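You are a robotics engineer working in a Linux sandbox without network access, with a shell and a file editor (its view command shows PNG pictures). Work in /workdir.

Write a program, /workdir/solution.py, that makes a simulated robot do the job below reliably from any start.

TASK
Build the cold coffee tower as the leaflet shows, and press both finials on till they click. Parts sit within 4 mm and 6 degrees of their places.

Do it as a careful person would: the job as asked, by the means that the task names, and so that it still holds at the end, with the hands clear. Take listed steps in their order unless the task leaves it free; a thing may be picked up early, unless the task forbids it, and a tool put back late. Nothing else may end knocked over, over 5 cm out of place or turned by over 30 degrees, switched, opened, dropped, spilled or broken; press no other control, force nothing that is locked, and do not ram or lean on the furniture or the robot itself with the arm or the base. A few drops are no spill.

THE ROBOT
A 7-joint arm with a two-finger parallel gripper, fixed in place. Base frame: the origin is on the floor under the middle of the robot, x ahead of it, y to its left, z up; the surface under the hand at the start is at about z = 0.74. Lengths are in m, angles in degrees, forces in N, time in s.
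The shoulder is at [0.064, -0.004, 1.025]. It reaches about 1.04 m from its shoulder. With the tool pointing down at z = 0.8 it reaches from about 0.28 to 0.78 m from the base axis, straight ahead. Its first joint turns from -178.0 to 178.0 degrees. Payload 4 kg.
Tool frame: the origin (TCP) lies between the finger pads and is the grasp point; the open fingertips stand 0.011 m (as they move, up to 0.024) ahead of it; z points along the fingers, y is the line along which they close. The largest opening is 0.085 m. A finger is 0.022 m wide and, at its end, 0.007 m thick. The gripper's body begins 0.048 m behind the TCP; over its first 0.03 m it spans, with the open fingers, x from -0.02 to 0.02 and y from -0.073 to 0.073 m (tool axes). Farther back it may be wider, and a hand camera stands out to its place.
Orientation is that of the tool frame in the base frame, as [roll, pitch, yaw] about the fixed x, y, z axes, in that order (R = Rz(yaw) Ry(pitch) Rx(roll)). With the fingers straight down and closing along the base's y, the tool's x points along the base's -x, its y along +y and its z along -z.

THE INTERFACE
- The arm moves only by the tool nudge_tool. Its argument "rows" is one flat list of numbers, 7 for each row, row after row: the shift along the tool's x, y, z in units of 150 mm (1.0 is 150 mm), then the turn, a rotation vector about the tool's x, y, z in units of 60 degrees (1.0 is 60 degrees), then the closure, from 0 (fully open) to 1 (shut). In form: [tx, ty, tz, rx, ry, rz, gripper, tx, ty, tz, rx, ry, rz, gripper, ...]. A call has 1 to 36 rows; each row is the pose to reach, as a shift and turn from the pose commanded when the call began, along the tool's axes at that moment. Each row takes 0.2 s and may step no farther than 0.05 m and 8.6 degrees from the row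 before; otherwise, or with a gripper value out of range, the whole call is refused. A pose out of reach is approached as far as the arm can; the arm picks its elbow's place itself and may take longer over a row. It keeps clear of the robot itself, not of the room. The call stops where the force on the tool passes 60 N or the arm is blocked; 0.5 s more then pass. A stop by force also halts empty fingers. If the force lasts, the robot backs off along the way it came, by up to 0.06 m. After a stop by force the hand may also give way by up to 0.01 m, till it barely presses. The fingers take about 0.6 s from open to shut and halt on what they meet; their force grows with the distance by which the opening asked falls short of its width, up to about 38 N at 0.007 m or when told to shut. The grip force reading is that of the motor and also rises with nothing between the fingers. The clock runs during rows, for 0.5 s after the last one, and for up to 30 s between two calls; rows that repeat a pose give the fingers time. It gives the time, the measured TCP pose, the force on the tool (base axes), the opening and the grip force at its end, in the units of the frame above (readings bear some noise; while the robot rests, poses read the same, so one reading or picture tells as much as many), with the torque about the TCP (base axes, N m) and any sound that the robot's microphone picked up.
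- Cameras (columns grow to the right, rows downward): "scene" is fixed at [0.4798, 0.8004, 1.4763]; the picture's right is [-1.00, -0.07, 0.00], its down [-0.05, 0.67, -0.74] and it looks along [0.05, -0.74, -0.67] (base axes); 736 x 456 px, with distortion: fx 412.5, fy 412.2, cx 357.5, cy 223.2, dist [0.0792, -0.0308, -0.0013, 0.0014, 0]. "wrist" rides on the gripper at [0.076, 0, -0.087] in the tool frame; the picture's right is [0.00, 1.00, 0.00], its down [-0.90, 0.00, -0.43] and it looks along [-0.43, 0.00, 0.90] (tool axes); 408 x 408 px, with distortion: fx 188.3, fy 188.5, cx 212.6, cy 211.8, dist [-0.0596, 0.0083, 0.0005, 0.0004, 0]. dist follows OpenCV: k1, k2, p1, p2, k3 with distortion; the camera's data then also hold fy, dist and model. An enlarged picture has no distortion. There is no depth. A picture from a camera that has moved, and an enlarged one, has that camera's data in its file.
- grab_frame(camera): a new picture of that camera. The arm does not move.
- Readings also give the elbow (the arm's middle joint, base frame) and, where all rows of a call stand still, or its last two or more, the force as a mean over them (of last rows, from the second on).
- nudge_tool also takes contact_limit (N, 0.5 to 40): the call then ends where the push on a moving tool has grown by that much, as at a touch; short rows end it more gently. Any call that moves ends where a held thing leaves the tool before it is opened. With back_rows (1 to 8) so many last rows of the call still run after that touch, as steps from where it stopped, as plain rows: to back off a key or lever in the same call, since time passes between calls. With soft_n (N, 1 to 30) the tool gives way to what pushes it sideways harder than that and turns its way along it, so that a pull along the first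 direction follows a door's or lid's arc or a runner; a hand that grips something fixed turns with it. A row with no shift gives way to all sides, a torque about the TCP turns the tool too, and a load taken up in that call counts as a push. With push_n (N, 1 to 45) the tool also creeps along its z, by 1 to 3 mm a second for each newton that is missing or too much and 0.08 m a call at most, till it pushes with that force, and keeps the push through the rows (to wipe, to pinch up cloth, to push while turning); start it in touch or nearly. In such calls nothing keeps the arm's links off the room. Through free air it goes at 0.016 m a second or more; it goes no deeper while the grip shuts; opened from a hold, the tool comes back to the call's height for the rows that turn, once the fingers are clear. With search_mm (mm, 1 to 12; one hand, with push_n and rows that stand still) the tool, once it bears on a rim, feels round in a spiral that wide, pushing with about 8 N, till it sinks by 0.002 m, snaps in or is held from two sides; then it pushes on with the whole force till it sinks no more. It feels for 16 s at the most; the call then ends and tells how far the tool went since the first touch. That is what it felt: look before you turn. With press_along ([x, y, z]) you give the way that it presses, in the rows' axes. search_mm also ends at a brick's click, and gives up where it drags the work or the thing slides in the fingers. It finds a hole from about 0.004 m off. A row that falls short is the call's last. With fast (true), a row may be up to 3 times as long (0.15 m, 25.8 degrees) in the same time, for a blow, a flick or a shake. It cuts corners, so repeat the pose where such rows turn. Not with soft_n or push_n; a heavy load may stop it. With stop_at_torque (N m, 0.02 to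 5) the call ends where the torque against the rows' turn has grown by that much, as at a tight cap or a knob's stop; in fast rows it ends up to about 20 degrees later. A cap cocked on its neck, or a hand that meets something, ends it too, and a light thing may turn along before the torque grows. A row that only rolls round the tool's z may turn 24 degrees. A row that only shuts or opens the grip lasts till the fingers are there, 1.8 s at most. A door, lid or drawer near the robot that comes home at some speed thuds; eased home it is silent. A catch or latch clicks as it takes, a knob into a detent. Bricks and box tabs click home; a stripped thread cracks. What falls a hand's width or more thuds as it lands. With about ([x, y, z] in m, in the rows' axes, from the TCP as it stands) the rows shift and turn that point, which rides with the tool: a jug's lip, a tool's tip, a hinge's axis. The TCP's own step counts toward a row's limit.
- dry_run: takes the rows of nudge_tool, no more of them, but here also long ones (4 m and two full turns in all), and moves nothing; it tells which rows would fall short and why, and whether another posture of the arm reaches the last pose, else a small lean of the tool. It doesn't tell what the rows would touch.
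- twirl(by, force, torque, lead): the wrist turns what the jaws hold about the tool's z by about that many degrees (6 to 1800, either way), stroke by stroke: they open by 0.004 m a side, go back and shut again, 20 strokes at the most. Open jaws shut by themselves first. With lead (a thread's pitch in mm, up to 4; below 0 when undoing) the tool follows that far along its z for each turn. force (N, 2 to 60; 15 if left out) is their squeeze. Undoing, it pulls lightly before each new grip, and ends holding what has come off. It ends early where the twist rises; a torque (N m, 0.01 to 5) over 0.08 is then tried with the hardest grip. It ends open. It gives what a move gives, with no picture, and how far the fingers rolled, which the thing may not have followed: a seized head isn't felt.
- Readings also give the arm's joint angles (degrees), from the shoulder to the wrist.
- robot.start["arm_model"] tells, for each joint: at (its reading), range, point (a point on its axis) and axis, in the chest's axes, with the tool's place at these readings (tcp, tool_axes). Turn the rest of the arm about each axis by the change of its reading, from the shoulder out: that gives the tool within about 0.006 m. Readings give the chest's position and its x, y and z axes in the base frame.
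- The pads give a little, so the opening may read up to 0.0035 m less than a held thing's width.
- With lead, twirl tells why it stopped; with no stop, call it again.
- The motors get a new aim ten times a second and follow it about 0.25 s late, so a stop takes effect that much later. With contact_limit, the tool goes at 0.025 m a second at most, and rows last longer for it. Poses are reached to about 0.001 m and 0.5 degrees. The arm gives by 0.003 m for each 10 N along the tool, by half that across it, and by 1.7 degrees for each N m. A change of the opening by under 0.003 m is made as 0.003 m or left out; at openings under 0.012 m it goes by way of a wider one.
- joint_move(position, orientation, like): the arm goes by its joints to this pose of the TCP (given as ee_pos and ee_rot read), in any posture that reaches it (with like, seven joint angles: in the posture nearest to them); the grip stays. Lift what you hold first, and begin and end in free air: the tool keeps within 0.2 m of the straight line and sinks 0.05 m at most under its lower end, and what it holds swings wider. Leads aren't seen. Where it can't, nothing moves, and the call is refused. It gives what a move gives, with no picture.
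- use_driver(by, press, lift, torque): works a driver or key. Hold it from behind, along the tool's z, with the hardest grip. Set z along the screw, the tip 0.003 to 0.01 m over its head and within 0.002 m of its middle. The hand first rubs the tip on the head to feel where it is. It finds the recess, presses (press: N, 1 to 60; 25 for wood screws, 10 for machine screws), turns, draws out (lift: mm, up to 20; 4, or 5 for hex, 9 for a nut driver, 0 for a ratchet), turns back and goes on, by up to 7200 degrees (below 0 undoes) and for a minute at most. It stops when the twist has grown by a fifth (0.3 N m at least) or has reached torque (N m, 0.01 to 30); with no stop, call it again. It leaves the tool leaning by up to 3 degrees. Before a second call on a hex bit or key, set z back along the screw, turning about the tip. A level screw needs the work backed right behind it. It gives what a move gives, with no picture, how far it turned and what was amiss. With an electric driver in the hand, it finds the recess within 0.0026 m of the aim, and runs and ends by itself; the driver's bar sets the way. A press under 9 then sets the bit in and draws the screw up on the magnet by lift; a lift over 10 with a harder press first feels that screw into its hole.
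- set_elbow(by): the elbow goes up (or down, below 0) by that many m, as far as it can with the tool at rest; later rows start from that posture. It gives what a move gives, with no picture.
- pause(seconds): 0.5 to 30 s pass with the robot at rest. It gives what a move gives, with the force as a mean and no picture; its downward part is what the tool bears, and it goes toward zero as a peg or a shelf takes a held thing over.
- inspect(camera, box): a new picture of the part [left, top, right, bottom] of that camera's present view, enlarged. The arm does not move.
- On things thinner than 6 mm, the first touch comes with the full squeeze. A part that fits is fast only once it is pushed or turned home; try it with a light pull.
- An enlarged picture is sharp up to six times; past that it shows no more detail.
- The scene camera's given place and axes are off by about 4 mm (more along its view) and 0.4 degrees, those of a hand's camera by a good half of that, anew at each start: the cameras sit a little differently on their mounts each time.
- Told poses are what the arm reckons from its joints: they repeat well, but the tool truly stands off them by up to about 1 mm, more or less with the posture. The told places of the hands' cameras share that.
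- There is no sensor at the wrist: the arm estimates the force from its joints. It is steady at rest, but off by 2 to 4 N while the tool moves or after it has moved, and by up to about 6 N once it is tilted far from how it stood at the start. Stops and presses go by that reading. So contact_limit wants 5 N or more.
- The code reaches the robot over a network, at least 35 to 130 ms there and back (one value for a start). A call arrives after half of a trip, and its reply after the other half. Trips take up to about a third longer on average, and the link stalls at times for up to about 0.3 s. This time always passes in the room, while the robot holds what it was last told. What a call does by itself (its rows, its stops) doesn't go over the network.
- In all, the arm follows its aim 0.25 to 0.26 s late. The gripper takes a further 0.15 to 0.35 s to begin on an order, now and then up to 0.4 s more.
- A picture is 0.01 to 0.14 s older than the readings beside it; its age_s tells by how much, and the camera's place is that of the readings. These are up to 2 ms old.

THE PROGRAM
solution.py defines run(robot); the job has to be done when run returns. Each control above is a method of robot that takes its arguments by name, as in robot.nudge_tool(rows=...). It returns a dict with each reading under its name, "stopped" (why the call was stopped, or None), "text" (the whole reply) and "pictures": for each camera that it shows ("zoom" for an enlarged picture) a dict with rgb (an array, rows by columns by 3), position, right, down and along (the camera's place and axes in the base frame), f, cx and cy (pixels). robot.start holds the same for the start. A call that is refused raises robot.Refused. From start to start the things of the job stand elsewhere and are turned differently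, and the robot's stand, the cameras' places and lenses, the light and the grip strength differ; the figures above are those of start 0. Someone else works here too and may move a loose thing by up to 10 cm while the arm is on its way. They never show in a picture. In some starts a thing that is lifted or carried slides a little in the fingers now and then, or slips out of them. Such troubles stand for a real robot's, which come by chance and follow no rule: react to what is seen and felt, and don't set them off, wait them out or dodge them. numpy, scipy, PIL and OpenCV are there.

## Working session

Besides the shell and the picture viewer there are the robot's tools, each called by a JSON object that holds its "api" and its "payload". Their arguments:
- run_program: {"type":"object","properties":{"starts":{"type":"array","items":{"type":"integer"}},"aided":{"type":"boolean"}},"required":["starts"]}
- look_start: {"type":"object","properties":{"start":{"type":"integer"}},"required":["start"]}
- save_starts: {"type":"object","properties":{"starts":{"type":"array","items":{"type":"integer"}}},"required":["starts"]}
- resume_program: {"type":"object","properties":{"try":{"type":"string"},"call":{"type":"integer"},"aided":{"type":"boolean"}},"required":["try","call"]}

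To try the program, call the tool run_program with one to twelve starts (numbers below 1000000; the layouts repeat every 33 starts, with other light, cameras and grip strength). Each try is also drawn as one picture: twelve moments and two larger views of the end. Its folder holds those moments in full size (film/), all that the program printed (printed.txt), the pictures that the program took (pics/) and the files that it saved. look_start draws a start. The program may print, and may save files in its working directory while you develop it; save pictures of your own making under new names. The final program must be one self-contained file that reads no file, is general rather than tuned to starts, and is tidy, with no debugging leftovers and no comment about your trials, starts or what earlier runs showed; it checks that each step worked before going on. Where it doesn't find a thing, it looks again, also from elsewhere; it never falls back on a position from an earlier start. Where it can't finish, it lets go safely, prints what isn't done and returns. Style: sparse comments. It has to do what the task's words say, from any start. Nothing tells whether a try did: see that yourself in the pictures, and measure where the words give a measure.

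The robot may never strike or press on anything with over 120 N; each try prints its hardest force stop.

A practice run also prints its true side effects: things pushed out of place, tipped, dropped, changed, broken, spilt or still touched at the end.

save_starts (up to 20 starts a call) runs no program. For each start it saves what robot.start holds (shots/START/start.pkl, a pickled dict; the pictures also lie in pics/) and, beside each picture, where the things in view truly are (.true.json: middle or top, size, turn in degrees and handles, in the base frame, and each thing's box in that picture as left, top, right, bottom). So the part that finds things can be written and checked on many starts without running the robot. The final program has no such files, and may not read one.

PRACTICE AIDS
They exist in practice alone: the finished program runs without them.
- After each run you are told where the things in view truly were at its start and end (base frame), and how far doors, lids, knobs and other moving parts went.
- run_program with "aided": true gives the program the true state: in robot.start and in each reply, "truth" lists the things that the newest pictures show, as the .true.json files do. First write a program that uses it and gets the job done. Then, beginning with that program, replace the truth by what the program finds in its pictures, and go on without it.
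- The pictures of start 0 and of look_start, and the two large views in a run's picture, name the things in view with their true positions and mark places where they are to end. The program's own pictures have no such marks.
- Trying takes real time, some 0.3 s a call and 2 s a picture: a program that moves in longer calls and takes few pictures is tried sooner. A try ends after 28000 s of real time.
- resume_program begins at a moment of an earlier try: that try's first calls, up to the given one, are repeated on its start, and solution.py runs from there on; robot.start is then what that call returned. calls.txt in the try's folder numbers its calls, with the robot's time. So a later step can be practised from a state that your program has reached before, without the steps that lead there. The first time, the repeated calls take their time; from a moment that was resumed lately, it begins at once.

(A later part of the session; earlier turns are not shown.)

```bash
cd /workdir; cat dev/m4_find.py; cat dev/m2_parts.py
```

```text
# ---------------------------------------------------------------- finding things

CELL = 5 * MM
CORNER = np.array([0.1, -0.8])
CELLS = (180, 320)
ROOM = [GREEN, PINE, WHITE, BLACK, GROUNDS, STEEL, PAPER]
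RESTS = {'funnel': (0, 55, 90, 180), 'valve': (0, 52, 90, 180), 'beaker': (0, 47, 90, 180),
         'flask': (0, 56, 90, 180), 'lid': (0, 90, 143), 'disc': (0, 90), 'basket': (0, 85, 180), 'carafe': (0, 90, 180),
         'finial': (0, 90), 'leaflet': (60,), **{f'{size} post': (0, 90) for size in ('short', 'medium', 'long')}}
SHOULDER = {'funnel': 26 * MM, 'valve': 26 * MM, 'beaker': 15 * MM, 'flask': 14 * MM}


def cast(solids, T, eye, rays):
    """Distances and colours where rays from eye meet solids that stand at T."""
    eye, rays = carry(inv(T), eye), rays @ T[:3, :3]
    t, colour = (np.array(a) for a in zip(*[s.trace(eye, rays) for s in solids]))
    return t.min(0), colour[t.argmin(0), np.arange(len(rays))]


def hand_solids(gap):
    return [Board((b[1] - b[0]) / MM, BLACK, at=np.r_[b[:, :2].mean(0), b[0, 2]] / MM)
            for b in hand_boxes(gap)[:9]]


def hand_screens(view):
    load = [(view.held.solids, view.tool @ view.held.T)] if view.held else []
    return [(hand_solids(view.gap), view.tool)] + load


class Canvas:
    """A view at half size, with the distance and the likelihood of what explains each pixel so far."""

    def __init__(self, view, table, things=()):
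        self.view, self.eye = view, view.T[:3, 3]
        self.ll = view.likelihoods()
        self.shape = self.ll.shape[:2]
        u = np.indices(self.shape)[::-1].transpose(1, 2, 0) * 2 + 0.5
        self.rays = unit(np.dstack([(u - view.c) / view.f, np.ones(self.shape)]) @ view.T[:3, :3].T)
        self.P = np.array([[view.f, 0, view.c[0] - 0.5], [0, view.f, view.c[1] - 0.5], [0, 0, 2]]) @ inv(view.T)[:3]
        self.depth = (self.eye[2] - TABLE + 0.004) / np.maximum(-self.rays[..., 2], 1e-3)
        i = np.rint((self.eye[:2] + self.rays[..., :2] * self.depth[..., None] - CORNER) / CELL).astype(int)
        on_table = table[i[..., 0].clip(0, CELLS[0] - 1), i[..., 1].clip(0, CELLS[1] - 1)]
        room = np.maximum(self.ll[..., ROOM].max(2), self.ll.max(2) - 2.5)
        self.best = np.where(on_table, self.ll[..., GREEN], room)
        hand = np.min([cast(*s, self.eye, self.rays.reshape(-1, 3))[0] for s in hand_screens(view)], 0)
        self.depth[ndimage.binary_dilation(np.isfinite(hand).reshape(self.shape), iterations=2)] = 0
        for thing in things:
            self.add(thing)

    def pixels(self, points):
        h = points @ self.P[:, :3].T + self.P[:, 3]
        return h[..., :2] / np.maximum(h[..., 2:], 1e-3)

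    def cover(self, thing):
        """The pixels in which the thing would show: rows, columns, distances and colours."""
        u = self.pixels(thing.points)
        low, high = (np.clip(a, 0, self.shape[::-1]).astype(int) for a in (u.min(0) - 2, u.max(0) + 4))
        y, x = np.mgrid[low[1]:high[1], low[0]:high[0]].reshape(2, -1)
        t, colour = cast(thing.solids, thing.T, self.eye, self.rays[y, x]) if len(y) else (y, y)
        front = t <= self.depth[y, x]
        return y[front], x[front], t[front], colour[front]

    def add(self, thing):
        y, x, t, colour = self.cover(thing)
        self.depth[y, x] = t
        self.best[y, x] = np.maximum(self.ll[y, x, colour], self.ll[y, x].max(1) - 0.7 if thing.kind == 'leaflet' else -9)

    def bareness(self, thing):
        """For each pixel of the thing, how much better the table's colour fits than its own."""
        y, x, _, colour = self.cover(thing)
        return self.ll[y, x, GREEN] - self.ll[y, x, colour]

    def gain(self, points, colour):
        """How much better the pixels of these points are explained by their colours."""
        u = np.rint(self.pixels(points)).astype(int)
        x, y = u[..., 0].clip(0, self.shape[1] - 1), u[..., 1].clip(0, self.shape[0] - 1)
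        shown = (x == u[..., 0]) & (y == u[..., 1]) & (np.linalg.norm(points - self.eye, axis=-1) < self.depth[y, x] + 0.004)
        return shown * (self.ll[y, x, colour] - self.best[y, x])


def table_top(views):
    """Which cells of the ground plan belong to the table."""
    votes = np.zeros(CELLS)
    for view in views:
        canvas = Canvas(view, np.ones(CELLS, bool))
        seen = canvas.depth > 0
        votes += plan_of(canvas, (seen * np.where(canvas.ll.argmax(2) == GREEN, 1, -0.5)).astype(np.float32), TABLE)
    labels, _ = ndimage.label(ndimage.binary_opening(votes > 0.2, iterations=2))
    sizes = np.bincount(labels.ravel(), minlength=2)
    cells = np.argwhere(labels == 1 + sizes[1:].argmax())[:, ::-1].astype(np.int32)
    mask = np.zeros(CELLS, np.uint8)
    return cv2.fillConvexPoly(mask, cv2.convexHull(cells), 1) > 0 if len(cells) else mask > 0


def plan_of(canvas, image, z):
    """An image of the canvas as it falls on the ground plan at height z."""
    H = canvas.P @ [[0, CELL, CORNER[0]], [CELL, 0, CORNER[1]], [0, 0, z], [0, 0, 1]]
    return cv2.warpPerspective(image, H, CELLS[::-1], flags=cv2.INTER_LINEAR | cv2.WARP_INVERSE_MAP)


def resting(kind, tilt):
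    """The pose of a thing that rests at this tilt on z = 0, with its middle over the origin."""
    R = turn(EX, tilt)
    middle = R @ BOUNDS[kind].mean(0)
    return frame(R, [-middle[0], -middle[1], -(SKIN[kind][0] @ R[2]).min()])


def footing(kind, tilt, xy, things):
    """The height on which a thing with its middle at each xy would rest."""
    z = np.full(len(xy), TABLE)
    for board in things:
        if board.kind in BOARDS[1:] and kind not in BOARDS:
            slab = board.solids[0]
            p = carry(inv(board.T), np.c_[xy, z])
            top = board.T[2, 3] + 2 * slab.half[2]
            z[(np.abs(p[:, :2]) < slab.half[:2]).all(1)] = top
            for x, r in slab.holes:
                if r > 0.01 and tilt == 0 and kind in SHOULDER:
                    z[np.hypot(p[:, 0] - x, p[:, 1]) < 0.008] = max(TABLE, top - SHOULDER[kind])
    return z


def seeds(canvases, kinds, things, allowed, rng):
    """Likely poses for each kind, from a dense search of the ground plan."""
    step, levels = 6 * MM, 26
    volume = np.zeros((levels, *CELLS, len(SAMPLES)), np.float32)
    for c in canvases:
        gain = np.maximum(c.ll - c.best[..., None], -2.5) * (c.depth > 0)[..., None]
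        for k in range(0, len(SAMPLES), 4):
            image = np.ascontiguousarray(gain[..., k:k + 4])
            for level in range(levels):
                volume[level, ..., k:k + 4] += plan_of(c, image, TABLE + level * step)
    strides = np.array(volume.strides) // volume.itemsize
    evidence = volume[:12].max(0)
    for kind in kinds:
        skin, _, colours = SKIN[kind]
        wide = kind in BOARDS
        near = ndimage.maximum_filter(evidence[..., np.unique(colours)].max(2), 5) > 1.5
        cells = np.argwhere(near & allowed)
        cells = cells[(cells % 2 == 0).all(1)] if wide else cells
        for board in things:
            if board.kind == 'peg board' and 'post' in kind:
                for peg in board.solids[1:]:
                    yield Thing(kind, board.T @ frame(p=peg.at + EZ * 0.012))
                cells = cells[footing(kind, 0, cells * CELL + CORNER, [board]) == TABLE]
            if board.kind == 'rack' and kind in SHOULDER:
                for x, _ in board.solids[0].holes:
                    yield Thing(kind, board.T @ frame(p=[x, 0, 0.03 - SHOULDER[kind]]))
        xy = cells * CELL + CORNER
        for tilt in RESTS.get(kind, (0,)) if len(cells) else ():
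            T, points, shades = resting(kind, tilt), [], []
            for eye in ring(5) * 0.16 + EZ * 0.4:
                rays = unit(carry(T, skin[rng.integers(len(skin), size=30 if wide else 16)]) - eye)
                t, colour = cast(SOLIDS[kind], T, eye, rays)
                hit = np.isfinite(t)
                points.append(eye + rays[hit] * t[hit, None])
                shades.append(colour[hit])
            points, shades = np.vstack(points), np.concatenate(shades)
            low = points[:, 2] < (levels - 1) * step
            points, shades = points[low], shades[low]
            z = footing(kind, tilt, xy, things)
            yaws = (np.arange(-130, -49, 5) if kind == 'leaflet' else np.arange(0, 180, 6) if wide
                    else np.arange(0, 360, 20) if tilt % 180 else np.zeros(1))
            origin = (np.c_[np.rint((z - TABLE) / step).astype(int), cells] @ strides[:3]).astype(np.int32)
            scores = []
            for yaw in yaws:
                offset = np.rint(points @ turn(EZ, yaw).T / [CELL, CELL, step]).astype(int) @ strides[[1, 2, 0]]
                scores.append(volume.take(origin[:, None] + (offset + shades).astype(np.int32), mode='clip').mean(1))
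            scores = np.array(scores)
            stubby = kind in ('funnel', 'valve', 'finial')
            for rank in range(COUNT[kind] + 1):
                spot = np.linalg.norm(xy - xy[scores.max(0).argmax()], axis=1) < (0.05 if wide else 0.025)
                local = scores * spot
                for _ in range(1 if wide or tilt % 180 == 0 else 8 if stubby and rank < COUNT[kind] else 2):
                    j, i = np.unravel_index(local.argmax(), local.shape)
                    if local[j, i] > 0.3:
                        yield Thing(kind, frame(turn(EZ, yaws[j]), np.r_[xy[i], z[i]]) @ T)
                    local[np.abs((yaws - yaws[j] + 180) % 360 - 180) < (30 if stubby else 90)] = 0
                scores[:, spot] = 0


def settle(thing, canvases, spread, rng):
    """Shifts and turns a thing about its middle till its colours lie best on the pictures."""
    skin, normals, colours = SKIN[thing.kind]
    pick = rng.permutation(len(skin))[:900 if thing.kind in BOARDS else 450]
    middle = thing.middle
    p, n, colours = carry(thing.T, skin[pick]), normals[pick] @ thing.T[:3, :3].T, colours[pick]
    samples = []
    for c in canvases:
        u = c.pixels(p)
        if ((u > 0) & (u < c.shape[::-1])).all(1).any():
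            rays = unit(p - c.eye)
            facing = -(rays * n).sum(1)
            free = cast(thing.solids, thing.T, c.eye, rays)[0] > np.linalg.norm(p - c.eye, axis=1) - 2 * MM
            samples.append((c, np.flatnonzero(np.where(facing > 0, free, facing > -0.3))))
    x, width = np.zeros(6), np.array(spread, float)
    for _ in range(9):
        tries = x + rng.normal(size=(40, 6)) * width
        R = np.swapaxes(Rotation.from_rotvec(tries[:, 3:]).as_matrix(), 1, 2)
        points, facings = (p - middle) @ R + middle + tries[:, None, :3], n @ R
        score = np.zeros(len(tries))
        for c, i in samples:
            d = c.eye - points[:, i]
            area = np.maximum(0, (d * facings[:, i]).sum(2)) / (d * d).sum(2) ** 1.5
            score += (area * c.gain(points[:, i], colours[i])).sum(1)
        elite = tries[np.argsort(-score)[:7]]
        x, width = elite.mean(0), 0.5 * width + 0.5 * elite.std(0)
    return Thing(thing.kind, nudged(thing, x))


def nudged(thing, x):
    middle = thing.middle
    return frame(p=middle) @ twist(x) @ frame(p=-middle) @ thing.T


def worth(thing, canvases):
    """How much the thing adds to explaining the pictures, how far its materials' colours fall
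    short on average, and how many pixels show it."""
    gain, miss, count = 0, np.zeros(len(SAMPLES)), np.zeros(len(SAMPLES))
    for c in canvases:
        y, x, _, colour = c.cover(thing)
        if len(y):
            ll = c.ll[y, x, colour]
            gain += (ll - c.best[y, x]).sum()
            miss += np.bincount(colour, c.ll[y, x].max(1) - ll, len(SAMPLES))
            count += np.bincount(colour, minlength=len(SAMPLES))
    weight = count ** 0.3 * (count > 0.03 * count.sum())
    return gain, (weight * miss / np.maximum(count, 1)).sum() / max(weight.sum(), 1), count.sum()


def screens_for(thing, view, others):
    near = [t for t in others if t is not thing and t.kind != 'leaflet'
            and np.linalg.norm(t.middle - thing.middle) < 0.25]
    return [(t.solids, t.T) for t in near] + hand_screens(view)


def shows(view, thing):
    return view.inside(view.pixels(carry(inv(view.T), thing.points[::7]))).sum() > 8


def refine(thing, views, others, spread, reach=4 * MM):
    """The thing as its edges place it, and how well the edges bear it out."""
    views = [v for v in views if shows(v, thing)]
    x, support = fit_edges([(v, thing.solids, lambda x, v=v: inv(v.T) @ nudged(thing, x), screens_for(thing, v, others))
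                            for v in views], spread, reach)
    return Thing(thing.kind, nudged(thing, x)), sum(s * n for s, n in support) / (1 + sum(n for _, n in support))


FLAT = np.array([4 * MM, 4 * MM, 0.5 * MM, 0.005, 0.005, 0.15])
FREE = np.array([4 * MM, 4 * MM, 4 * MM, 0.15, 0.15, 0.15])


def either_way_up(thing, views, others):
    """Decides which way up a flat thing lies, with its height held to that of its footing."""
    spot = np.r_[thing.middle[:2], footing(thing.kind, 0, thing.middle[None, :2], others)]
    if thing.tilt > 8 or thing.T[2, 3] > spot[2] + 5 * MM:
        return thing
    fits = [refine(Thing(thing.kind, shifted(resting(thing.kind, tilt), spot)), views, others, FLAT * [1, 1, 0.1, 0.1, 0.1, 0.1])
            for tilt in (0, 180)]
    return max(fits, key=lambda f: f[1])[0]


def find(views, table, known, wanted, allowed=None):
    """Looks for the wanted kinds (a list, with repeats) among what the known things leave unexplained."""
    rng = np.random.default_rng(0)
    canvases = [Canvas(v, table, known) for v in views]
    allowed = ndimage.binary_dilation(table, iterations=3) & (True if allowed is None else allowed)
    found, wanted = [], list(wanted)
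    small = [k for k in COUNT if k not in BOARDS]
    for stage in (('leaflet', 'rack', 'base'), ('peg board', 'shelf'), small, BOARDS, small):
        kinds, wide = [k for k in stage if k in wanted], stage is not small
        if not kinds:
            continue
        ranked = [[np.inf, seed, None] for seed in seeds(canvases, kinds, known + found, allowed, rng)]
        while ranked:
            ranked.sort(key=lambda r: r[0])
            claim, thing, trust = ranked.pop()
            if thing.kind not in wanted or claim <= 0:
                continue
            gain, miss, count = worth(thing, canvases)
            value = gain * np.exp(-0.5 * miss) * (2 if trust is None else trust)
            if value < 0.95 * claim:
                ranked.append([value, thing, trust])
            elif trust is None:
                for width in (5, 2) if thing.kind == 'leaflet' else (1,):
                    thing = settle(thing, canvases, FLAT * [width, width, 0, 0, 0, 0.4 if wide else 1], rng)
                ranked.append([np.inf, thing, 1])
                if 5 < thing.tilt < 175 and not wide and thing.kind not in ('funnel', 'valve', 'finial'):
                    ranked.append([np.inf, settle(thing, canvases, FREE * 1.3, rng), 1])
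            elif trust == 1:
                priors = [(FLAT * [1, 1, 2, 5, 5, 1], 12 if thing.kind == 'leaflet' else 4)]
                if 5 < thing.tilt < 175 and not wide:
                    priors += [(FREE * 0.7, 2), (FREE * 0.7, 4)]
                fits = [refine(thing, views, known + found, spread, reach * MM) for spread, reach in priors]
                thing, support = max(fits, key=lambda f: f[1] + 0.02 * (f is fits[0]))
                thing.stats = [round(support, 2)]  #D
                if support > 0.14:
                    ranked.append([np.inf, thing, min(0.99, support / 0.45) * (0.75 if thing.tilt > 110 else 1)])
            elif gain > max(100, 0.6 * count) and miss < 1.6:
                thing.stats += [round(gain / max(count, 1), 2), round(miss, 2), int(count)]  #D
                found.append(either_way_up(thing, views, known + found) if thing.kind == 'disc' else thing)
                wanted.remove(thing.kind)
                for c in canvases:
                    c.add(thing)
    return found


PADS = [Board((21.7, b - a, 37.5), BLACK, at=(-0.4, side * (42.9 + (a + b) / 2), -25.3))
        for side in (-1, 1) for a, b in ((0, 1.6), (1.6, 6.8))]


def calibrate(views, boards, fingers):
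    """Finds how the camera sits on its mount, from the boards and the finger pads; corrects the views."""
    error = inv(views[0].told) @ views[0].T

    def pose(i, x):
        return nudged(boards[i], np.r_[x[7 + 3 * i:9 + 3 * i], x[6], 0, 0, x[9 + 3 * i]])

    sightings = [(v, PADS, lambda x: inv(MOUNT @ error @ twist(x[:6])), ()) for v in fingers]
    for i, board in enumerate(boards):
        board.T = frame(turn(EZ, np.degrees(np.arctan2(board.T[1, 0], board.T[0, 0]))), np.r_[board.T[:2, 3], TABLE])
        sightings += [(v, board.solids, lambda x, v=v, i=i: inv(v.told @ error @ twist(x[:6])) @ pose(i, x),
                       screens_for(board, v, ())) for v in views if shows(v, board)]
    x, _ = fit_edges(sightings, [3 * MM] * 3 + [0.008] * 3 + [0.5 * MM] + [4 * MM, 4 * MM, 0.03] * len(boards), 5 * MM)
    for i, board in enumerate(boards):
        board.T = pose(i, x)
    for v in views + fingers:
        v.T = v.told @ error @ twist(x[:6])
    return error @ twist(x[:6])


# ---------------------------------------------------------------- the kit (mm; z = 0 at each part's foot)

GREEN, WOOD, BRASS, PINE, WHITE, BLACK, AQUA, BLUE, AMBER, GROUNDS, STEEL, PAPER = range(12)
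PIN_X = 70
UPTURNED = 'upturned '


def post(body):
    return [Lathe([(0, 21, BLACK), (5.5, 21), (5.5, 1.5, BRASS), (7, 0), (11, 0), (11, 20, WOOD), (10.8, body),
                   (5, body, BRASS), (5, body + 28), (3.2, body + 30), (0, body + 30)])]


SOLIDS = {
    'base': [Board((199, 129, 19.6), WOOD), Lathe([(34, 22, BRASS), (34, 23.5), (29.8, 23.5), (29.8, 22)])]
            + [Lathe([(5, 22, BRASS), (5, 38), (3.2, 40), (0, 40)], (x, 0)) for x in (-PIN_X, PIN_X)],
    'shelf': [Board((176, 56, 12), WOOD, [(-PIN_X, 5.6), (0, 16.8), (PIN_X, 5.6)])],
    'short post': post(50),
    'medium post': post(90),
    'long post': post(115),
    'carafe': [Lathe([(0, 0, AQUA), (26, 0), (27.7, 4), (27.7, 50), (20, 61)], clear=True),
               Lathe([(17, 61, BLACK), (20, 61), (20, 72), (17, 72), (17, 61)])],
    'funnel': [Lathe([(0, 0, WHITE), (2.8, 0), (15.7, 17), (15.7, 26), (22, 26), (25.6, 34), (25.6, 52),
                      (22, 52), (22, 34), (0, 34)])],
    'beaker': [Lathe([(0, 0, AMBER), (13, 0), (15.8, 3), (15.8, 15), (27, 15), (27, 77), (24, 77), (24, 20),
                      (0, 20)], clear=True)],
    'basket': [Lathe([(0, 0, STEEL), (20, 0), (23.1, 6), (23.1, 45), (27.1, 45), (27.1, 57), (24, 57, GROUNDS),
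                      (23.6, 49), (0, 49)])],
    'disc': [Lathe([(0, 0, BLACK), (21, 0), (23.2, 3), (23.2, 6), (27.4, 6), (27.4, 15), (0, 15)])],
    'finial': [Lathe([(0, 19, BLACK), (5.5, 19), (5.5, 1.5, BRASS), (7, 0), (11, 0), (11, 19.7), (10.7, 20.1),
                      (9.8, 24.3), (9.1, 25.6), (3.8, 31), (0, 31)])],
    'valve': [Lathe([(0, 0, BRASS), (2.3, 0), (7, 7.5), (7, 14), (13, 14), (15.6, 17), (15.6, 26), (22.6, 26),
                     (22.6, 48), (18, 48), (16.5, 46.5), (16.5, 33), (0, 33)])],
    'flask': [Lathe([(0, 0, BLUE), (13, 0), (15.8, 3), (15.8, 14), (21, 14), (29, 24), (29, 80), (26, 80),
                     (26, 24), (0, 24)], clear=True)],
    'lid': [Lathe([(0, 0, WOOD), (23, 0), (25.2, 3), (25.2, 7), (29, 7), (29, 12), (26.6, 14), (9, 14, BRASS),
                   (9, 26), (6, 29), (0, 29)])],
    'rack': [Board((310, 80, 30), PINE, [(x, 17.2) for x in (-117, -39, 39, 117)])],
    'peg board': [Board((299, 59.6, 11.5), PINE)]
                 + [Lathe([(4.8, 12, PINE), (4.8, 25), (3, 27), (0, 27)], (x, 0)) for x in range(-125, 126, 50)],
    'leaflet': [Board((420, 297, 3), PAPER, at=(0, 148.5, -3))],
}
SOLIDS.update({UPTURNED + kind: SOLIDS[kind] for kind in ('disc', 'lid')})
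BOARDS = ('leaflet', 'rack', 'peg board', 'base', 'shelf')
SKIN = {kind: [np.concatenate(a) for a in zip(*[s.skin((8 if kind in BOARDS else 4) * MM) for s in solids])]
        for kind, solids in SOLIDS.items()}
BOUNDS = {kind: np.array([skin[0].min(0), skin[0].max(0)]) for kind, skin in SKIN.items()}
COUNT = {kind: 3 if kind == 'shelf' else 2 if kind == 'finial' or 'post' in kind else 1
         for kind in SOLIDS if UPTURNED not in kind}


class Thing:
    def __init__(self, kind, T):
        self.kind, self.T, self.solids = kind, T, SOLIDS[kind]
        self.name = kind.removeprefix(UPTURNED)

    @property
    def middle(self):
        return carry(self.T, BOUNDS[self.kind].mean(0))

    @property
    def tilt(self):
        return angle(self.T[:3, 2], EZ)

    @property
    def points(self):
        return carry(self.T, SKIN[self.kind][0])


def hand_boxes(gap):
    """The hand as boxes (low and high corner, tool frame): first the fingers, then the rest."""
    y = gap / MM / 2
    tip = 24.3 - 13.3 * (y / 42.5) ** 2.7
    finger = [[(-11, y, tip - 38), (11, y + 7.5, tip)], [(-11, y + 7, tip - 45), (11, y + 14, tip - 7)],
              [(-19, y + 4, -80), (19, y + 33, tip - 40)], [(-19, y / 2 + 8, -80), (19, y + 8, tip / 2 - 56)]]
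    mirrored = [[(a[0], -b[1], a[2]), (b[0], -a[1], b[2])] for a, b in finger]
    body = [[(-20, -60, -100), (20, 60, -68)], [(-40, -40, -200), (40, 40, -93)], [(-30, -38, -95), (30, 38, -72)],
            [(-58, -17, -122), (-35, 17, -82)], [(35, -14, -130), (97, 14, -80)], [(35, -46, -175), (80, 46, -128)]]
    return np.array(finger + mirrored + body) * MM
```

```bash
cd /workdir; sed -n 265,445p dev/m8_job.py
```

```text
        downs = [now] if angle(now, self.pull) < 20 else [now, self.pull, unit(now + self.pull)]
        fits = [fit(now, 0, 0, (0.5, 0.5), 1)]
        fits += [fit(down, slide, roll, (0.6, 3), 1.2 + slide / 200 + abs(roll) / 100) for down in downs
                 for slide in (0, 5, 10, 16, 22, 28) for roll in ((0, 8, -8, 18, -18) if slide < 12 else (0,))]
        fits += [fit(now, 0, roll, (3, 3), 1.45) for roll in (0, 8, -8)]
        support, T, how = max(fits, key=lambda f: f[0])
        D.log(f'  grip s{fits[0][0]:.2f} best s{support:.2f}', how, D.tw(T @ inv(held.T)), D.off(Thing(held.kind, view.tool @ T)))  #D
        D.how = how, fits[0][0]  #D
        self.held = view.held = Thing(held.kind, T)

    def fit_tower(self, views, focus, play):
        """Lays the tower on the views: as a whole, and the parts in focus each with some play of its own.
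        Returns how well it is borne out."""
        parts = [self.tower[s] for s in focus]
        centre = parts[0].middle
        near = sorted((t for t in self.tower.values() if t not in parts), key=lambda t: cKDTree(t.points).query(centre)[0])

        def pose(thing, x):
            own = x[4 + 2 * parts.index(thing):][:2] if thing in parts else (0, 0)
            return frame(turn(EZ, np.degrees(x[3])), centre + x[:3]) @ shifted(thing.T, np.r_[own, 0] - centre)

        seen = [(v, t) for v in views for t in parts + near[:5] if shows(v, t)]
        x, support = fit_edges([(v, t.solids, lambda x, v=v, t=t: inv(v.T) @ pose(t, x), screens_for(t, v, self.things))
                                for v, t in seen], [1.5 * MM, 1.5 * MM, 0.5 * MM, 0.01] + [play] * 2 * len(parts), 2.5 * MM)
        D.log('  tower', D.tw(x[:4]), (x[4:] / MM).round(1), ' '.join(f'{t.kind[:4]}{s:.2f}/{n}' for (_, t), (s, n) in zip(seen, support)))  #D
        overall = sum(s * n for s, n in support) / (1 + sum(n for _, n in support))
        x[2] = 0
        for thing in self.tower.values() if overall > STANDING else ():
            thing.T = pose(thing, x)
        return overall

    # ------------------------------------------------------------ handling

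    def seat(self, step):
        """Where the step's part belongs, on the parts below it as they stand."""
        base = self.tower[STEPS[0]].T
        below = np.array([(self.tower[s].T if s in self.tower else self.seat(s))[:3, 3] for s in supports(step)])
        T = base @ frame(p=[step.x * MM, 0, step.z * MM])
        if step.x == 0 or supports(step) != STEPS[:1]:
            T[:2, 3] = below[:, :2].mean(0)
        if step.kind == 'shelf':
            T[:3, :3] = swing(T[:3, 0], (below[1] - below[0]) * [1, 1, 0]) @ T[:3, :3]
        return T

    def plan_for(self, part, step, bound=np.inf, without=None):
        """The best way to take the part for the step, with the tower as it will then stand."""
        before, after = STEPS[:STEPS.index(step)], STEPS[STEPS.index(step):]
        used = {s.kind for s in before} - {s.kind for s in after}
        things = [t for t in self.others(without or part) + self.ghosts if t not in self.loose or t.kind not in used]
        room = Room(self.arm.kinematics, things + [Thing(s.kind, self.seat(s)) for s in before if s not in self.tower])
        ledge = {'shelf': -np.inf, 'finial': 2 * MM}.get(step.kind, 0 if step.x else step.depth * MM)
        return plan_pick(room, part, [self.seat(step)], self.arm.joints, rise_of(step), ledge, bound)

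    def stand_off(self, T, q):
        """The poses back along the tool's axis that the arm can reach, farthest first, with their joint angles."""
        poses = np.array([backed(T, d) for d in (STAND_OFF, 0.06, 0.035)])
        qs, ok = self.arm.kinematics.solve(poses, q)
        ok &= self.room().self_clearance(poses) > 0.01
        ok[-1] = True
        return list(zip(poses[ok], qs[ok]))

    def take(self, plan):
        arm, part = self.arm, plan.part
        grasp = inv(part.T) @ plan.pose
        D.log(f' take {part.kind} c{plan.cost:.1f} lean {angle(grasp[:3, 2], -EZ) * np.sign(grasp[2, 0]):.0f}', (grasp[:3, 3] / MM).round(), 'q', np.degrees(plan.q).round())  #D
        arm.opening = plan.opening
        if not any(self.travel(T, q) for T, q in self.stand_off(plan.pose, plan.q)):
            raise Trouble(f'no clear way to the {part.kind}')
        away = arm.pose
        views = [self.look(WHOLE_BOX)]
        if self.drop_absent(views):
            raise Trouble('something has been moved')
        self.relocate(part, views, 5 * MM)
        try:
            arm.move(backed(part.T @ grasp, 0.035))
            self.relocate(part, views + [self.look(arm.box_for(part.points, 0.008))], 2.5 * MM)
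            pick = part.T @ grasp
            if self.room(part).access(pick, part)[0] <= 0:
                raise Trouble(f'no room round the {part.kind}')
            arm.move(backed(pick, 0.033))
            arm.feel(pick, step=5 * MM)
            if arm.is_off(pick, 4 * MM, 3):
                self.lose(part)
                raise Trouble(f'the hand met something at the {part.kind}')
            arm.grip(0)
            D.log('  gap', arm.gap, D.tw(inv(pick) @ arm.pose), quiet=True)  #D
            if abs(arm.gap - width_of(part.kind)) > 3.5 * MM:
                self.lose(part)
                raise Trouble(f'the fingers missed the {part.kind}')
        except Trouble:
            arm.grip(plan.opening)
            arm.move(away, step=0.015)
            raise
        self.loose.remove(part)
        self.held, self.pull = Thing(part.kind, inv(grasp)), -pick[2, :3]
        arm.move(shifted(pick, EZ * LIFT), step=0.012)
        self.check_hold()
        self.draw_in()

    def draw_in(self):
        """Brings a part that was lifted near the table's edge farther over the table while it is still low."""
        arm, room = self.arm, self.room()

        def margin(shift):
            return min(0.15, self.margin(carry(arm.pose, self.held.middle) + shift))

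        shifts = [u * d for d in (0.05, 0.08, 0.11) for u in ring(12) if margin(u * d) > margin(0 * u) + 0.035]
        for shift in sorted(shifts, key=lambda s: -margin(s)):
            q, ok = arm.kinematics.solve(np.array([shifted(arm.pose, shift * t) for t in np.linspace(0, 1, 9)]), arm.joints)
            clear = room.clearances(q, arm.gap, self.load)[0]
            if ok.all() and clear.min() > min(clear[0] - MM, 0.015):
                D.log('  draw in', shift.round(2), margin(0 * shift).round(2))  #D
                arm.move(shifted(arm.pose, shift), step=0.025)
                return self.check_hold()

    def lookouts(self, hover, q, marks):
        """Poses at and beside hover from which the marks show past the hand and its load, best first."""
        poses = np.array([hover] + [shifted(hover, u * 0.042) for u in ring(8) @ swing(EX, hover[:3, 1] * [1, 1, 0]).T])
        qs, ok = self.arm.kinematics.solve(poses, q)
        clear = self.room().clearances(qs, self.arm.gap, self.load)[0]
        ok &= clear > min(clear[0], 0.012) - MM
        ok[0] = True
        seen = []
        for T in poses:
            eye = (T @ MOUNT)[:3, 3]
            screens = (hand_solids(self.arm.gap), T), (self.held.solids, T @ self.held.T)
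            free = np.all([np.isinf(cast(*s, eye, unit(marks - eye))[0]) for s in screens], 0)
            seen.append(np.mean(free & (unit(marks - eye) @ (T @ MOUNT)[:3, 2] > 0.75)))
        seen[0] += 0.2
        return [(poses[i], qs[i]) for i in np.argsort(seen)[::-1] if ok[i]]

    def sight(self, step):
        """Brings the held part over its place and measures both; returns the plan and the part's goal."""
        arm, rise = self.arm, rise_of(step)
        entry = self.seat(step)[:3, 3] + EZ * step.depth * MM
        marks = np.vstack([self.tower[s].points for s in supports(step)])
        marks = marks[(marks[:, 2] > entry[2] - 0.025)
                      & (np.linalg.norm(marks - entry, axis=1) < (0.09 if step.kind == 'shelf' else 0.04))]
        for plan in plan_place(self.room(), self.held, [self.seat(step)], arm.joints, rise)[:4]:
            if any(self.travel(T, q) for T, q in self.lookouts(shifted(plan.pose, EZ * rise), plan.q, marks)[:2]):
                break
        else:
            raise Trouble(f'no way to set the {step.kind} in its place')
        D.log(f' put c{plan.cost:.1f}', 'q', np.degrees(plan.q).round())  #D
        spin = inv(self.seat(step)) @ plan.part.T
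        view = self.look(arm.box_for(np.vstack([marks, carry(arm.pose, self.held.points)]), 0.012))
        self.fit_grip(view)
        if self.fit_tower([view], supports(step), 0.4 * MM) < STANDING:
            self.tower_in_doubt = True
            raise Trouble('the tower is not as it was')
        return plan, self.seat(step) @ spin

    def put_on(self, step):
        """Sets the held part at its place on the tower, trying a little to each side if it doesn't go in."""
        arm, depth = self.arm, step.depth * MM
        arm.clicked = False
        for offset in np.array([0 * EX, 0 * EX, EX, -EX, EY, -EY, 2 * EX, -2 * EX]) * 1.8 * MM:
            plan, goal = self.sight(step)
            goal = shifted(goal, swing(EY, plan.pose[:3, 1] * [1, 1, 0]) @ offset)
            place = goal @ inv(self.held.T)
            if self.room().access(place, Thing(step.kind, goal))[0] <= 0:
                continue
            hover, home = shifted(place, EZ * (depth + HOVER)), place[2, 3] + (8 if step.kind == 'finial' else 2.5) * MM
            arm.move(hover, step=0.025)
            for limit in (8, 13):
                if arm.pose[2, 3] > home:
                    arm.feel(shifted(place, -EZ * 2 * MM), limit)
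                    self.check_hold()
                    D.log('  inserted', ((arm.pose[:3, 3] - place[:3, 3]) / MM).round(1), arm.force, arm.stopped and 'touch')  #D
            if arm.pose[2, 3] <= home:
                self.tower[step] = Thing(step.kind, goal)
                if step.kind == 'finial':
                    self.press_held(step, place)
                return self.let_go(plan.opening)
            arm.move(hover, step=0.01)
        raise Trouble(f'the {step.kind} does not go home')

    def press_held(self, step, place):
        arm = self.arm
        arm.feel(shifted(place, -EZ * 0.011), 35, 1.5 * MM)
        D.log('  pressed', ((arm.pose[:3, 3] - place[:3, 3]) / MM).round(1), arm.force, arm.clicked)  #D
```

```bash
cd /workdir; cat dev/m6_plan.py dev/m7_move.py
```

```text
# ---------------------------------------------------------------- planning

# Where a part is gripped: width, lowest and highest point (mm).
BANDS = {'shelf': (56, 0, 12), 'short post': (22, 2, 50), 'medium post': (22, 2, 90), 'long post': (22, 2, 115),
         'carafe': (55.4, 5, 50), 'funnel': (51.2, 34, 52), 'beaker': (54, 16, 77), 'basket': (54.2, 45, 57),
         'disc': (54.8, 6, 15), 'finial': (22, 0, 21), 'valve': (45.2, 26, 48), 'flask': (58, 24, 80),
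         'lid': (18, 14, 27), UPTURNED + 'disc': (54.8, 6, 15), UPTURNED + 'lid': (58, 7, 12)}
LEANS = (0, 12, -12, 24, -24, 35, -35, 45, -45, 55, -55, 66, -66, 78, -78, 90, -90, 102, -102, 115, -115, 130, -130,
         145, -145, 160, -160, 180)
ALLOWANCE = np.array([0, 0.5, 1, 1] * 2 + [4] * 6) * MM
# The arm's radius at eight places each along the upper arm, the forearm and the wrist.
GIRTH = np.interp(range(24), (5, 7, 8, 10, 13, 15, 16, 20), (60, 78, 78, 56, 54, 64, 64, 47)) * MM
# The camera mast on the robot's stand, and its head.
MAST = np.vstack([ring(12) * 0.022 + [-0.065, 0.155, z] for z in np.arange(0.75, 1.5, 0.02)]
                 + [Board((130, 110, 100), BLACK, at=(-45, 155, 1510)).skin(0.02)[0]])
STAND_OFF = 0.09
LIFT = 0.04


def width_of(kind):
    return BANDS[kind][0] * MM


def sag_of(kind):
    """How far a held part may slide down between the pads and still be held."""
    return np.clip(BANDS[kind][2] - BANDS[kind][1], 10, 35) * MM


@cache
def cloud(kind):
    return np.vstack([s.skin(2.5 * MM)[0] for s in SOLIDS[kind]])


def corners(boxes):
    return np.vstack([np.where(pick, boxes[:, 0], boxes[:, 1]) for pick in np.ndindex(2, 2, 2)])


def box_gap(points, boxes, allowance=ALLOWANCE):
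    """The least distance between points and boxes, up to 15 mm."""
    points = points[points[:, 2] < boxes[:, 1, 2].max() + 0.015].T[:, None]
    low, high = boxes[:, 0].T[..., None], boxes[:, 1].T[..., None]
    d = np.maximum(np.maximum(low - points, points - high), 0) ** 2
    return min(0.015, (np.sqrt((d[0] + d[1] + d[2]).min(1, initial=1)) - allowance).min())


@cache
def grasps(kind):
    """Ways to hold a part, best first: (cost, lean from its axis, the tool's pose in the part's frame,
    the outermost points that touch a pad)."""
    width, low, high = BANDS[kind]
    boxes = hand_boxes(width * MM)
    tip = boxes[0, 1, 2]
    flat = kind == 'shelf'
    xs = np.arange(-87, 88, 2) if flat else [0]
    face = np.array([(x, 0, z) for x in xs for z in np.arange(low + 0.25, high, 0.5)]) * MM
    sides = np.arange(-60, 61, 20) if flat else np.arange(-8, 9, 2 if width < 30 else 4)
    out = []
    for lean in LEANS[:7] if flat else LEANS:
        R = turn(EY, lean) @ np.diag([-1.0, 1, -1])
        for side in sides:
            longest, last = 0, np.inf
            for z in np.arange(high + 14, low - 14, -1.0) if abs(lean) <= 90 else np.arange(low - 14, high + 14, 1.0):
                G = frame(R, np.array([side, 0, z]) * MM - R[:, 2] * (tip - 0.011))
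                p = carry(inv(G), face)
                p = p[(np.abs(p[:, 0]) < 0.0095) & (p[:, 2] < tip - 0.5 * MM) & (p[:, 2] > tip - 0.036)]
                touch = len(p) * (0.05 if flat else 0.5)
                deeper = longest <= 29 and touch >= max(5, longest + (0.7 if touch < 12 else 2.5 if touch < 20 else 5))
                farther = abs(lean) >= 45 and touch >= max(12, longest - 1) and abs(z - last) >= 20
                if not (deeper or farther):
                    continue
                longest, last = touch, z
                body = carry(inv(G), SKIN[kind][0])
                if box_gap(body, boxes[8:], 0) > 0.01 and box_gap(body, boxes[[2, 3, 6, 7]], 0) > 1.5 * MM:
                    if kind != 'lid' or box_gap(body[SKIN[kind][0][:, 2] < 0.0141], boxes, 0) > 1.5 * MM:
                        ends = p[np.r_[p.argmin(0)[::2], p.argmax(0)[::2]]] - EZ * tip
                        cost = 8 / touch + abs(side) / (50 if flat else 25) + (abs(lean) / 60) ** 2 + 0.4 * (not deeper)
                        out.append((cost, lean, G, ends))
    return sorted(out, key=lambda g: g[0])


def leeway(ends, tools):
    """For each tool pose, how far the part could slide down between the pads before it left them."""
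    down = unit(-tools[:, 2, [0, 2]] + 1e-6)
    sideways = (0.011 - np.sign(down[:, :1]) * ends[:, 0]) / np.abs(down[:, :1])
    return np.minimum(sideways, -ends[:, 2] / np.maximum(down[:, 1:], 1e-3)).max(1)


def turns_of(kind, T):
    """The poses that look like T, the part being turned about its axis."""
    if kind == 'shelf':
        return np.array([T, T @ frame(turn(EZ, 180))])
    level = np.degrees(np.arctan2(T[2, 1], T[2, 0])) if 10 < angle(T[:3, 2], EZ) < 170 else 0
    return np.array([T @ frame(turn(EZ, level + a)) for a in range(0, 360, 15)])


def backed(T, by):
    return T @ frame(p=[0, 0, -by])


class Room:
    """The obstacles, and the paths and postures that keep clear of them."""

    def __init__(self, kinematics, things):
        self.kinematics, self.things = kinematics, things
        self.points = np.vstack([t.points for t in things] + [MAST])
        self.tree = cKDTree(self.points)
        self.near = {}

    def around(self, centre):
        key = tuple(np.round(centre, 2))
        if key not in self.near:
            far = np.linalg.norm(self.points - centre, axis=1)
            fine = [carry(t.T, cloud(t.kind)) for t in self.things if np.linalg.norm(t.points - centre, axis=1).min() < 0.07]
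            self.near[key] = np.vstack([self.points[(far > 0.06) & (far < 0.32)]]
                                       + [p[np.linalg.norm(p - centre, axis=1) < 0.07] for p in fine])
        return self.near[key]

    def access(self, T, part):
        """The hand's clearance when it grips the part at T, comes open along its axis and leaves upward,
        and the opening for that."""
        width = width_of(part.kind)
        shut = hand_boxes(width)
        floor = (carry(T, corners(shut))[:, 2] - np.tile(2 * ALLOWANCE, 8)).min() - TABLE
        if floor < 0.3 * MM:
            return floor, OPEN
        points = carry(inv(T), self.around(carry(part.T, EZ * BANDS[part.kind][2] * MM)))
        clear = box_gap(points, shut)
        high = points[points @ T[2, :3] > -0.02]
        for rise in (0.012, 0.025, 0.04, 0.06, 0.085) if clear > 0 and T[2, 2] > -0.99 else ():
            clear = min(clear, box_gap(high - rise * T[2, :3], shut))
        if clear < 0.3 * MM:
            return 0, OPEN
        for play in (14 * MM, 10 * MM, 7 * MM):
            boxes = hand_boxes(width + play)
            boxes[:, 0, 2] -= STAND_OFF
            wide = box_gap(points, boxes)
            if wide > min(clear - MM, 4 * MM):
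                break
        return min(clear, wide, floor if floor < 1.2 * MM else floor + 4 * MM), width + play

    def arm_clearance(self, places, T):
        s = np.linspace(0, 1, 8)[:, None, None]
        links = [(places[:, 1], places[:, 3]), (places[:, 3], places[:, 5]), (places[:, 5], T[:, :3, 3] - 0.2 * T[:, :3, 2])]
        spine = np.vstack([a + s * (b - a) for a, b in links])
        clear = self.tree.query(spine, distance_upper_bound=0.13)[0]
        return (np.minimum(clear, spine[..., 2] - TABLE).reshape(24, -1) - GIRTH[:, None]).min(0)

    def postures(self, poses):
        """Joint angles for tool poses, and a cost that is infinite where the arm can't go."""
        q, ok = self.kinematics.solve(poses)
        T, places, _ = self.kinematics.forward(q)
        d = np.degrees(q)
        strain = [(np.abs(d[:, 6]) - 145) / 20, (35 - d[:, 3]) / 20, (d[:, 3] - 132) / 10, (30 - d[:, 5]) / 15,
                  (d[:, 5] - 105) / 10, (np.abs(d[:, 4]) - 50) / 60, (np.abs(d[:, 2]) - 8) / 10]
        clear = self.arm_clearance(places, T)
        cost = (np.maximum(0, strain) ** 2).sum(0) + np.maximum(0, 0.04 - clear) / 0.03
        return q, np.where(ok & (clear > 0.012) & (self.self_clearance(T) > 0.02), cost, np.inf)

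    def self_clearance(self, T):
        hand = np.einsum('nij,kj->nki', T[:, :3, :3], corners(hand_boxes(OPEN))) + T[:, None, :3, 3]
        return np.linalg.norm(hand[..., :2] - self.kinematics.points[0, :2], axis=2).min(1) - 0.075

    def clearances(self, q, gap, load=np.zeros((0, 3)), sag=0):
        """For rows of joint angles: the distance to the nearest obstacle, and the height over the table.
        The load counts too where it would hang after sliding down by `sag`, but may then pass closer."""
        T, places, _ = self.kinematics.forward(q)
        points = np.vstack([hand_points(round(gap, 2)), load])
        points = points @ np.swapaxes(T[:, :3, :3], 1, 2) + T[:, None, :3, 3]
        clear = [self.tree.query(points, distance_upper_bound=0.032)[0].min(1),
                 self.arm_clearance(places, T), self.self_clearance(T)]
        if sag:
            clear.append(self.tree.query(points[:, -len(load):] - EZ * sag, distance_upper_bound=0.018)[0].min(1) + 0.014)
        return np.min(clear, 0), points[..., 2].min(1) - TABLE

    def route(self, A, qa, B, qb, gap, held=None, careful=True):
        """A clear way from A to B, or None: where a straight move out of A ends, the postures to swing through,
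        and where a straight move into B begins. Where it can be done, a held thing (its pose given in the tool's
        frame) has room to slide, and is kept upright if it is so at both ends."""
        solve, forward = self.kinematics.solve, self.kinematics.forward
        load = held.points[::5] if held else np.zeros((0, 3))
        sag = sag_of(held.kind) if held and careful else 0
        level = sag and max(angle((T @ held.T)[:3, 2], EZ) for T in (A, B)) < 10
        clear_ends, high_ends = self.clearances(np.array([qa, qb]), gap, load, sag)

        def passable(poses, q):
            gone = np.linalg.norm(poses[:, :3, 3] - np.array([A, B])[:, None, :3, 3], axis=2)
            clear, high = self.clearances(q, gap, load, sag)
            need = (0.7 * clear_ends.clip(0, 0.03)[:, None] + 0.2 * np.maximum(0, gone - 0.05)).min(0)
            floor = (high_ends[:, None] - 0.01 + 0.5 * np.maximum(0, gone - 0.03)).min(0)
            return ((clear >= np.minimum(need, 0.03) - MM) & (high >= np.minimum(floor, 0.11))).all()

        def exits(T, q):
            out = [(0, T, q)]
            inward = -unit(T[:3, 3] * [1, 1, 0])
            for way in (EZ, unit(EZ + 0.6 * inward), unit(0.5 * EZ - T[:3, 2])):
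                poses = np.array([shifted(T, way * d) for d in np.arange(0, 0.37, 0.015)])
                qs, ok = solve(poses, q)
                for n in (4, 8, 13, 18, 24):
                    if not (ok[1:n + 1].all() and np.abs(qs[n] - q).max() < 1.3 and passable(poses[:n + 1], qs[:n + 1])):
                        break
                    out.append((n * 0.015 + 0.03, poses[n], qs[n]))
            return out

        def divided(knots, pace):
            pieces = [np.linspace(a, b, 2 + int(np.abs(b - a).max() / pace))[1:] for a, b in zip(knots, knots[1:])]
            return np.vstack([knots[0], *pieces])

        def swept(q0, q1):
            knots = [q0, q1]
            if level and (forward(divided(knots, 0.1))[0] @ held.T)[:, 2, 2].min() < 0.98:
                knots = divided(knots, 0.6)
                poses = forward(knots)[0]
                poses[1:-1, :3, :3] = np.reshape([swing((T @ held.T)[:3, 2], EZ) @ T[:3, :3] for T in poses[1:-1]], (-1, 3, 3))
                knots, ok = solve(poses, knots)
                if not ok.all() or np.abs(np.diff(knots, axis=0)).max() > 1.1:
                    return None
            q = divided(knots, 0.035)
            poses = forward(q)[0]
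            return list(knots[1:]) if passable(poses[::4], q[::4]) and passable(poses, q) else None

        def span(q0, q1):
            return np.linalg.norm((q1 - q0) * [0.5, 0.5, 0.3, 0.4, 0.3, 0.3, 0.15])

        if knots := swept(qa, qb):
            return A, knots, B
        starts, ends = exits(A, qa), exits(B, qb)
        pairs = sorted(((a, b) for a in starts for b in ends), key=lambda p: p[0][0] + p[1][0] + span(p[0][2], p[1][2]))
        for a, b in pairs[:40] + pairs[40::3]:
            if knots := swept(a[2], b[2]):
                return a[1], knots, b[1]
        down = np.diag([-1.0, 1, -1])
        stops = [frame(turn(EZ, heading) @ turn(EY, -lean) @ down @ turn(EZ, 180), turn(EZ, heading) @ [r, 0, z])
                 for heading in range(-60, 61, 20) for r, z, lean in ((0.36, 1.0, 0), (0.36, 1.22, 0), (0.52, 1.25, 20))]
        qs, ok = solve(np.array(stops))
        qs[:, 6] = (qa[6] + qb[6]) / 2
        for q in sorted(qs[ok], key=lambda q: span(qa, q) + span(q, qb)):
            first, second = (sorted(options, key=lambda e: e[0] + span(e[2], q)) for options in (starts, ends))
            out = next(((T, knots) for _, T, q0 in first if (knots := swept(q0, q))), None)
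            back = out and next(((T, knots) for _, T, q1 in second if (knots := swept(q, q1))), None)
            if back:
                return out[0], out[1] + back[1], back[0]
        return self.route(A, qa, B, qb, gap, held, False) if sag and held.kind != 'basket' else None

    def buried(self, part):
        """The things that stand or lean on the part."""
        own = part.points
        tree = cKDTree(own[:, :2])
        out = []
        for thing in self.things:
            p = thing.points
            d, i = tree.query(p[:, :2], k=8, distance_upper_bound=3 * MM)
            over = np.isfinite(d) & (p[:, 2:] > own[i.clip(0, len(own) - 1), 2] + 4 * MM)
            if thing.kind in BANDS and over.any(1).sum() > 5 and thing.middle[2] > part.middle[2] + 3 * MM:
                out.append(thing)
        return out


@cache
def hand_points(gap):
    boxes = hand_boxes(gap)
    skins = [Board((b[1] - b[0]) / MM, BLACK, at=np.r_[b[:, :2].mean(0), b[0, 2]] / MM).skin(0.025)[0] for b in boxes]
    return np.vstack(skins + [corners(boxes)])


Plan = namedtuple('Plan', 'cost part pose q opening')


def workable(room, tools, rise):
    """Joint angles and costs for tool poses at which a part is taken or set down."""
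    raised = tools.copy()
    raised[:, 2, 3] += rise
    q, strain = room.postures(np.vstack([tools, raised, backed(tools, 0.035)]))
    q, strain = q.reshape(3, -1, 7), strain.reshape(3, -1).max(0)
    strain[np.ptp(q, axis=0).max(1) > 0.8] = np.inf
    return q[0], strain + 0.5 * (1 + tools[:, 2, 2]) ** 2


def plan_pick(room, part, goals, q_now, rise, ledge=-np.inf, bound=np.inf):
    """The best way to take the part so that it can be set at one of the goals, coming down by `rise`.
    The fingers stay above `ledge`, a height on the part."""
    sides = [turns_of(part.kind, part.T), np.vstack([turns_of(part.kind, g) for g in goals])]
    pads, reach, best = corners(hand_boxes(width_of(part.kind))[:2]), {}, None
    for cost, lean, G, ends in grasps(part.kind):
        if cost >= bound:
            break
        if carry(G, pads)[:, 2].min() < ledge + 1.2 * MM:
            continue
        if lean not in reach:
            reach[lean] = [workable(room, side @ G, lift) for side, lift in zip(sides, (LIFT, rise))]
        (qa, a), (qb, b) = reach[lean]
        a, b = (c + weight / (1 + leeway(ends, side @ G) / MM) for c, side, weight in zip((a, b), sides, (9, 3)))
        total = (cost + (a + 0.08 * np.abs(qa - q_now).max(1))[:, None] + b
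                 + 0.08 * np.abs(qa[:, None] - qb).max(2))
        openings = [{}, {}]
        while total.min() < bound:
            i, j = np.unravel_index(total.argmin(), total.shape)
            if i in openings[0] and j in openings[1]:
                q, ok = room.kinematics.solve(np.array([sides[0][i], sides[1][j]]) @ G, np.array([qa[i], qb[j]]))
                if ok.all():
                    bound = total[i, j]
                    best = Plan(bound, part, sides[0][i] @ G, q[0], openings[0][i])
                total[i, j] = np.inf
                continue
            side, k = (0, i) if i not in openings[0] else (1, j)
            clear, openings[side][k] = room.access(sides[side][k] @ G, Thing(part.kind, sides[side][k]))
            extra = np.inf if clear < 1.2 * MM else 2.5 * MM / clear - 0.16
            total[(k, slice(None)) if side == 0 else (slice(None), k)] += extra
    return best


def plan_place(room, held, goals, q_now, rise):
    """Ways to set the held part (its pose given in the tool's frame) at one of the goals, best first."""
    ends = np.vstack([turns_of(held.kind, g) for g in goals])
    tools = ends @ inv(held.T)
    q, cost = workable(room, tools, rise)
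    cost += 0.08 * np.abs(q - q_now).max(1)
    plans = []
    for i in np.argsort(cost)[:np.isfinite(cost).sum()]:
        part = Thing(held.kind, ends[i])
        clear, opening = room.access(tools[i], part)
        if clear > 0.3 * MM:
            plans.append(Plan(cost[i] + 2.5 * MM / clear, part, tools[i], q[i], opening))
        if len(plans) == 12:
            break
    return sorted(plans, key=lambda p: p.cost)


# ---------------------------------------------------------------- moving

class Trouble(Exception):
    """Something didn't go as planned."""


class Refusal(Trouble):
    """The robot would not make a move."""


class Stuck(Exception):
    """The job can't be finished."""


class Arm:
    """`pose` is the tool's pose as measured; `aim` is the one commanded, from which rows are reckoned."""

    def __init__(self, robot):
        self.robot, self.kinematics = robot, Kinematics(robot.start)
        self.lens = robot.start['pictures']['wrist']
        self.opening, self.clicked = OPEN, False
        self.note(robot.start)

    def note(self, reading):
        self.pose = self.aim = reading_pose(reading)
        self.joints = np.radians(reading['joint angles'])
        self.gap, self.stopped = reading['finger_gap'], reading['stopped']
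        self.clicked |= any(sound in reading['text'].partition('heard:')[2] for sound in ('snap', 'click'))
        self.force = np.array(reading['ft_force']); D.reading(reading)  #D

    @property
    def q(self):
        """The joint angles at which the model's tool stands where the true one does."""
        q, ok = self.kinematics.solve(self.pose[None], self.joints)
        return q[0] if ok[0] else self.joints

    def is_off(self, P, distance, degrees):
        return np.greater(apart(self.pose, P), (distance, degrees)).any()

    def call(self, control, goal, **arguments):
        try:
            self.note(control(**arguments))
        except self.robot.Refused as refusal:
            raise Refusal(f'a move was refused: {refusal}') from None
        if not self.stopped and 'contact_limit' in arguments:
            self.aim = goal
        elif not self.stopped and not self.is_off(goal, 1.3 * MM, 0.7):
            self.aim = goal @ twist(0.4 * untwist(inv(goal) @ self.pose))
        D.sent(self, goal, arguments)  #D

    def send(self, poses, **options):
        rows = []
        for P in poses:
            x = untwist(inv(self.aim) @ P)
            rows += [*x[:3] / 0.15, *np.degrees(x[3:]) / 60, 1 - min(self.opening / OPEN, 1)]
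        self.call(self.robot.nudge_tool, poses[-1], rows=[float(v) for v in rows], **options)

    def check_arrival(self, P):
        if self.stopped or self.is_off(P, 4.5 * MM, 1.3):
            raise Trouble(self.stopped or 'the arm fell short')

    def follow(self, rows):
        for i in range(0, len(rows), 36):
            self.send(rows[i:i + 36])
            self.check_arrival(rows[i:i + 36][-1])

    def move(self, *poses, step=0.045):
        """Goes straight from pose to pose."""
        self.follow([P for leg in zip((self.aim, *poses), poses) for P in spaced(leg, step)])

    def swing(self, q, T=None):
        """Moves the joints evenly to the posture q, with the tool ending at T. Rows let the elbow wander,
        so they serve only for short stretches on which the move by joints is refused."""
        start = self.q
        path = self.kinematics.forward(np.linspace(start, q, 9))[0]
        places, T = path[:, :3, 3], path[-1] if T is None else T
        stray = np.linalg.norm(places - np.linspace(places[0], places[-1], 9), axis=1).max()
        if stray < 0.15 and places[:, 2].min() > places[[0, -1], 2].min() - 0.035:
            try:
                self.call(self.robot.joint_move, T, position=T[:3, 3].tolist(), orientation=roll_pitch_yaw(T),
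                          like=np.degrees(q).tolist())
                return self.check_arrival(T)
            except Refusal:
                D.log('REFUSED', np.degrees(start).round(), np.degrees(q).round(), T[:3, 3].round(3))  #D
                if np.abs(q - start).max() < 0.5:
                    return self.follow(spaced([self.aim, *path[1:-1], T], 0.035, 5))
        self.swing((start + q) / 2)
        self.swing(q, T)

    def feel(self, P, limit=8, step=3 * MM):
        """Goes slowly to P, or until something is touched."""
        self.send(spaced([self.aim, P], max(step, apart(self.aim, P)[0] / 30))[:36], contact_limit=limit)

    def grip(self, opening):
        self.opening = opening
        self.send([self.aim])

    def picture(self, box):
        reading = self.robot.inspect(camera='wrist', box=[int(v) for v in box])
        D.truth(reading)  #D
        return reading['pictures']['zoom']

    def box_for(self, points, margin):
        """The part of the hand camera's view that takes in the points, with a margin (m) round them."""
        p = carry(inv(self.pose @ MOUNT), points)
        x = (p[:, :2] / np.maximum(p[:, 2:], 0.02)).clip(-1.3, 1.3)
        u = x * (1 + self.lens['dist'][0] * (x ** 2).sum(1, keepdims=True)) * self.lens['f'] + [self.lens['cx'], self.lens['cy']]
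        size = self.lens['rgb'].shape[0]
        low, high = u.min(0).clip(0, size), u.max(0).clip(0, size)
        half = int(np.clip((high - low).max() / 2 + margin * self.lens['f'] / max(p[:, 2].mean(), 0.05), 36, size / 2))
        middle = ((low + high) / 2).clip(half, size - half).astype(int)
        return [*(middle - half), *(middle + half)]
```

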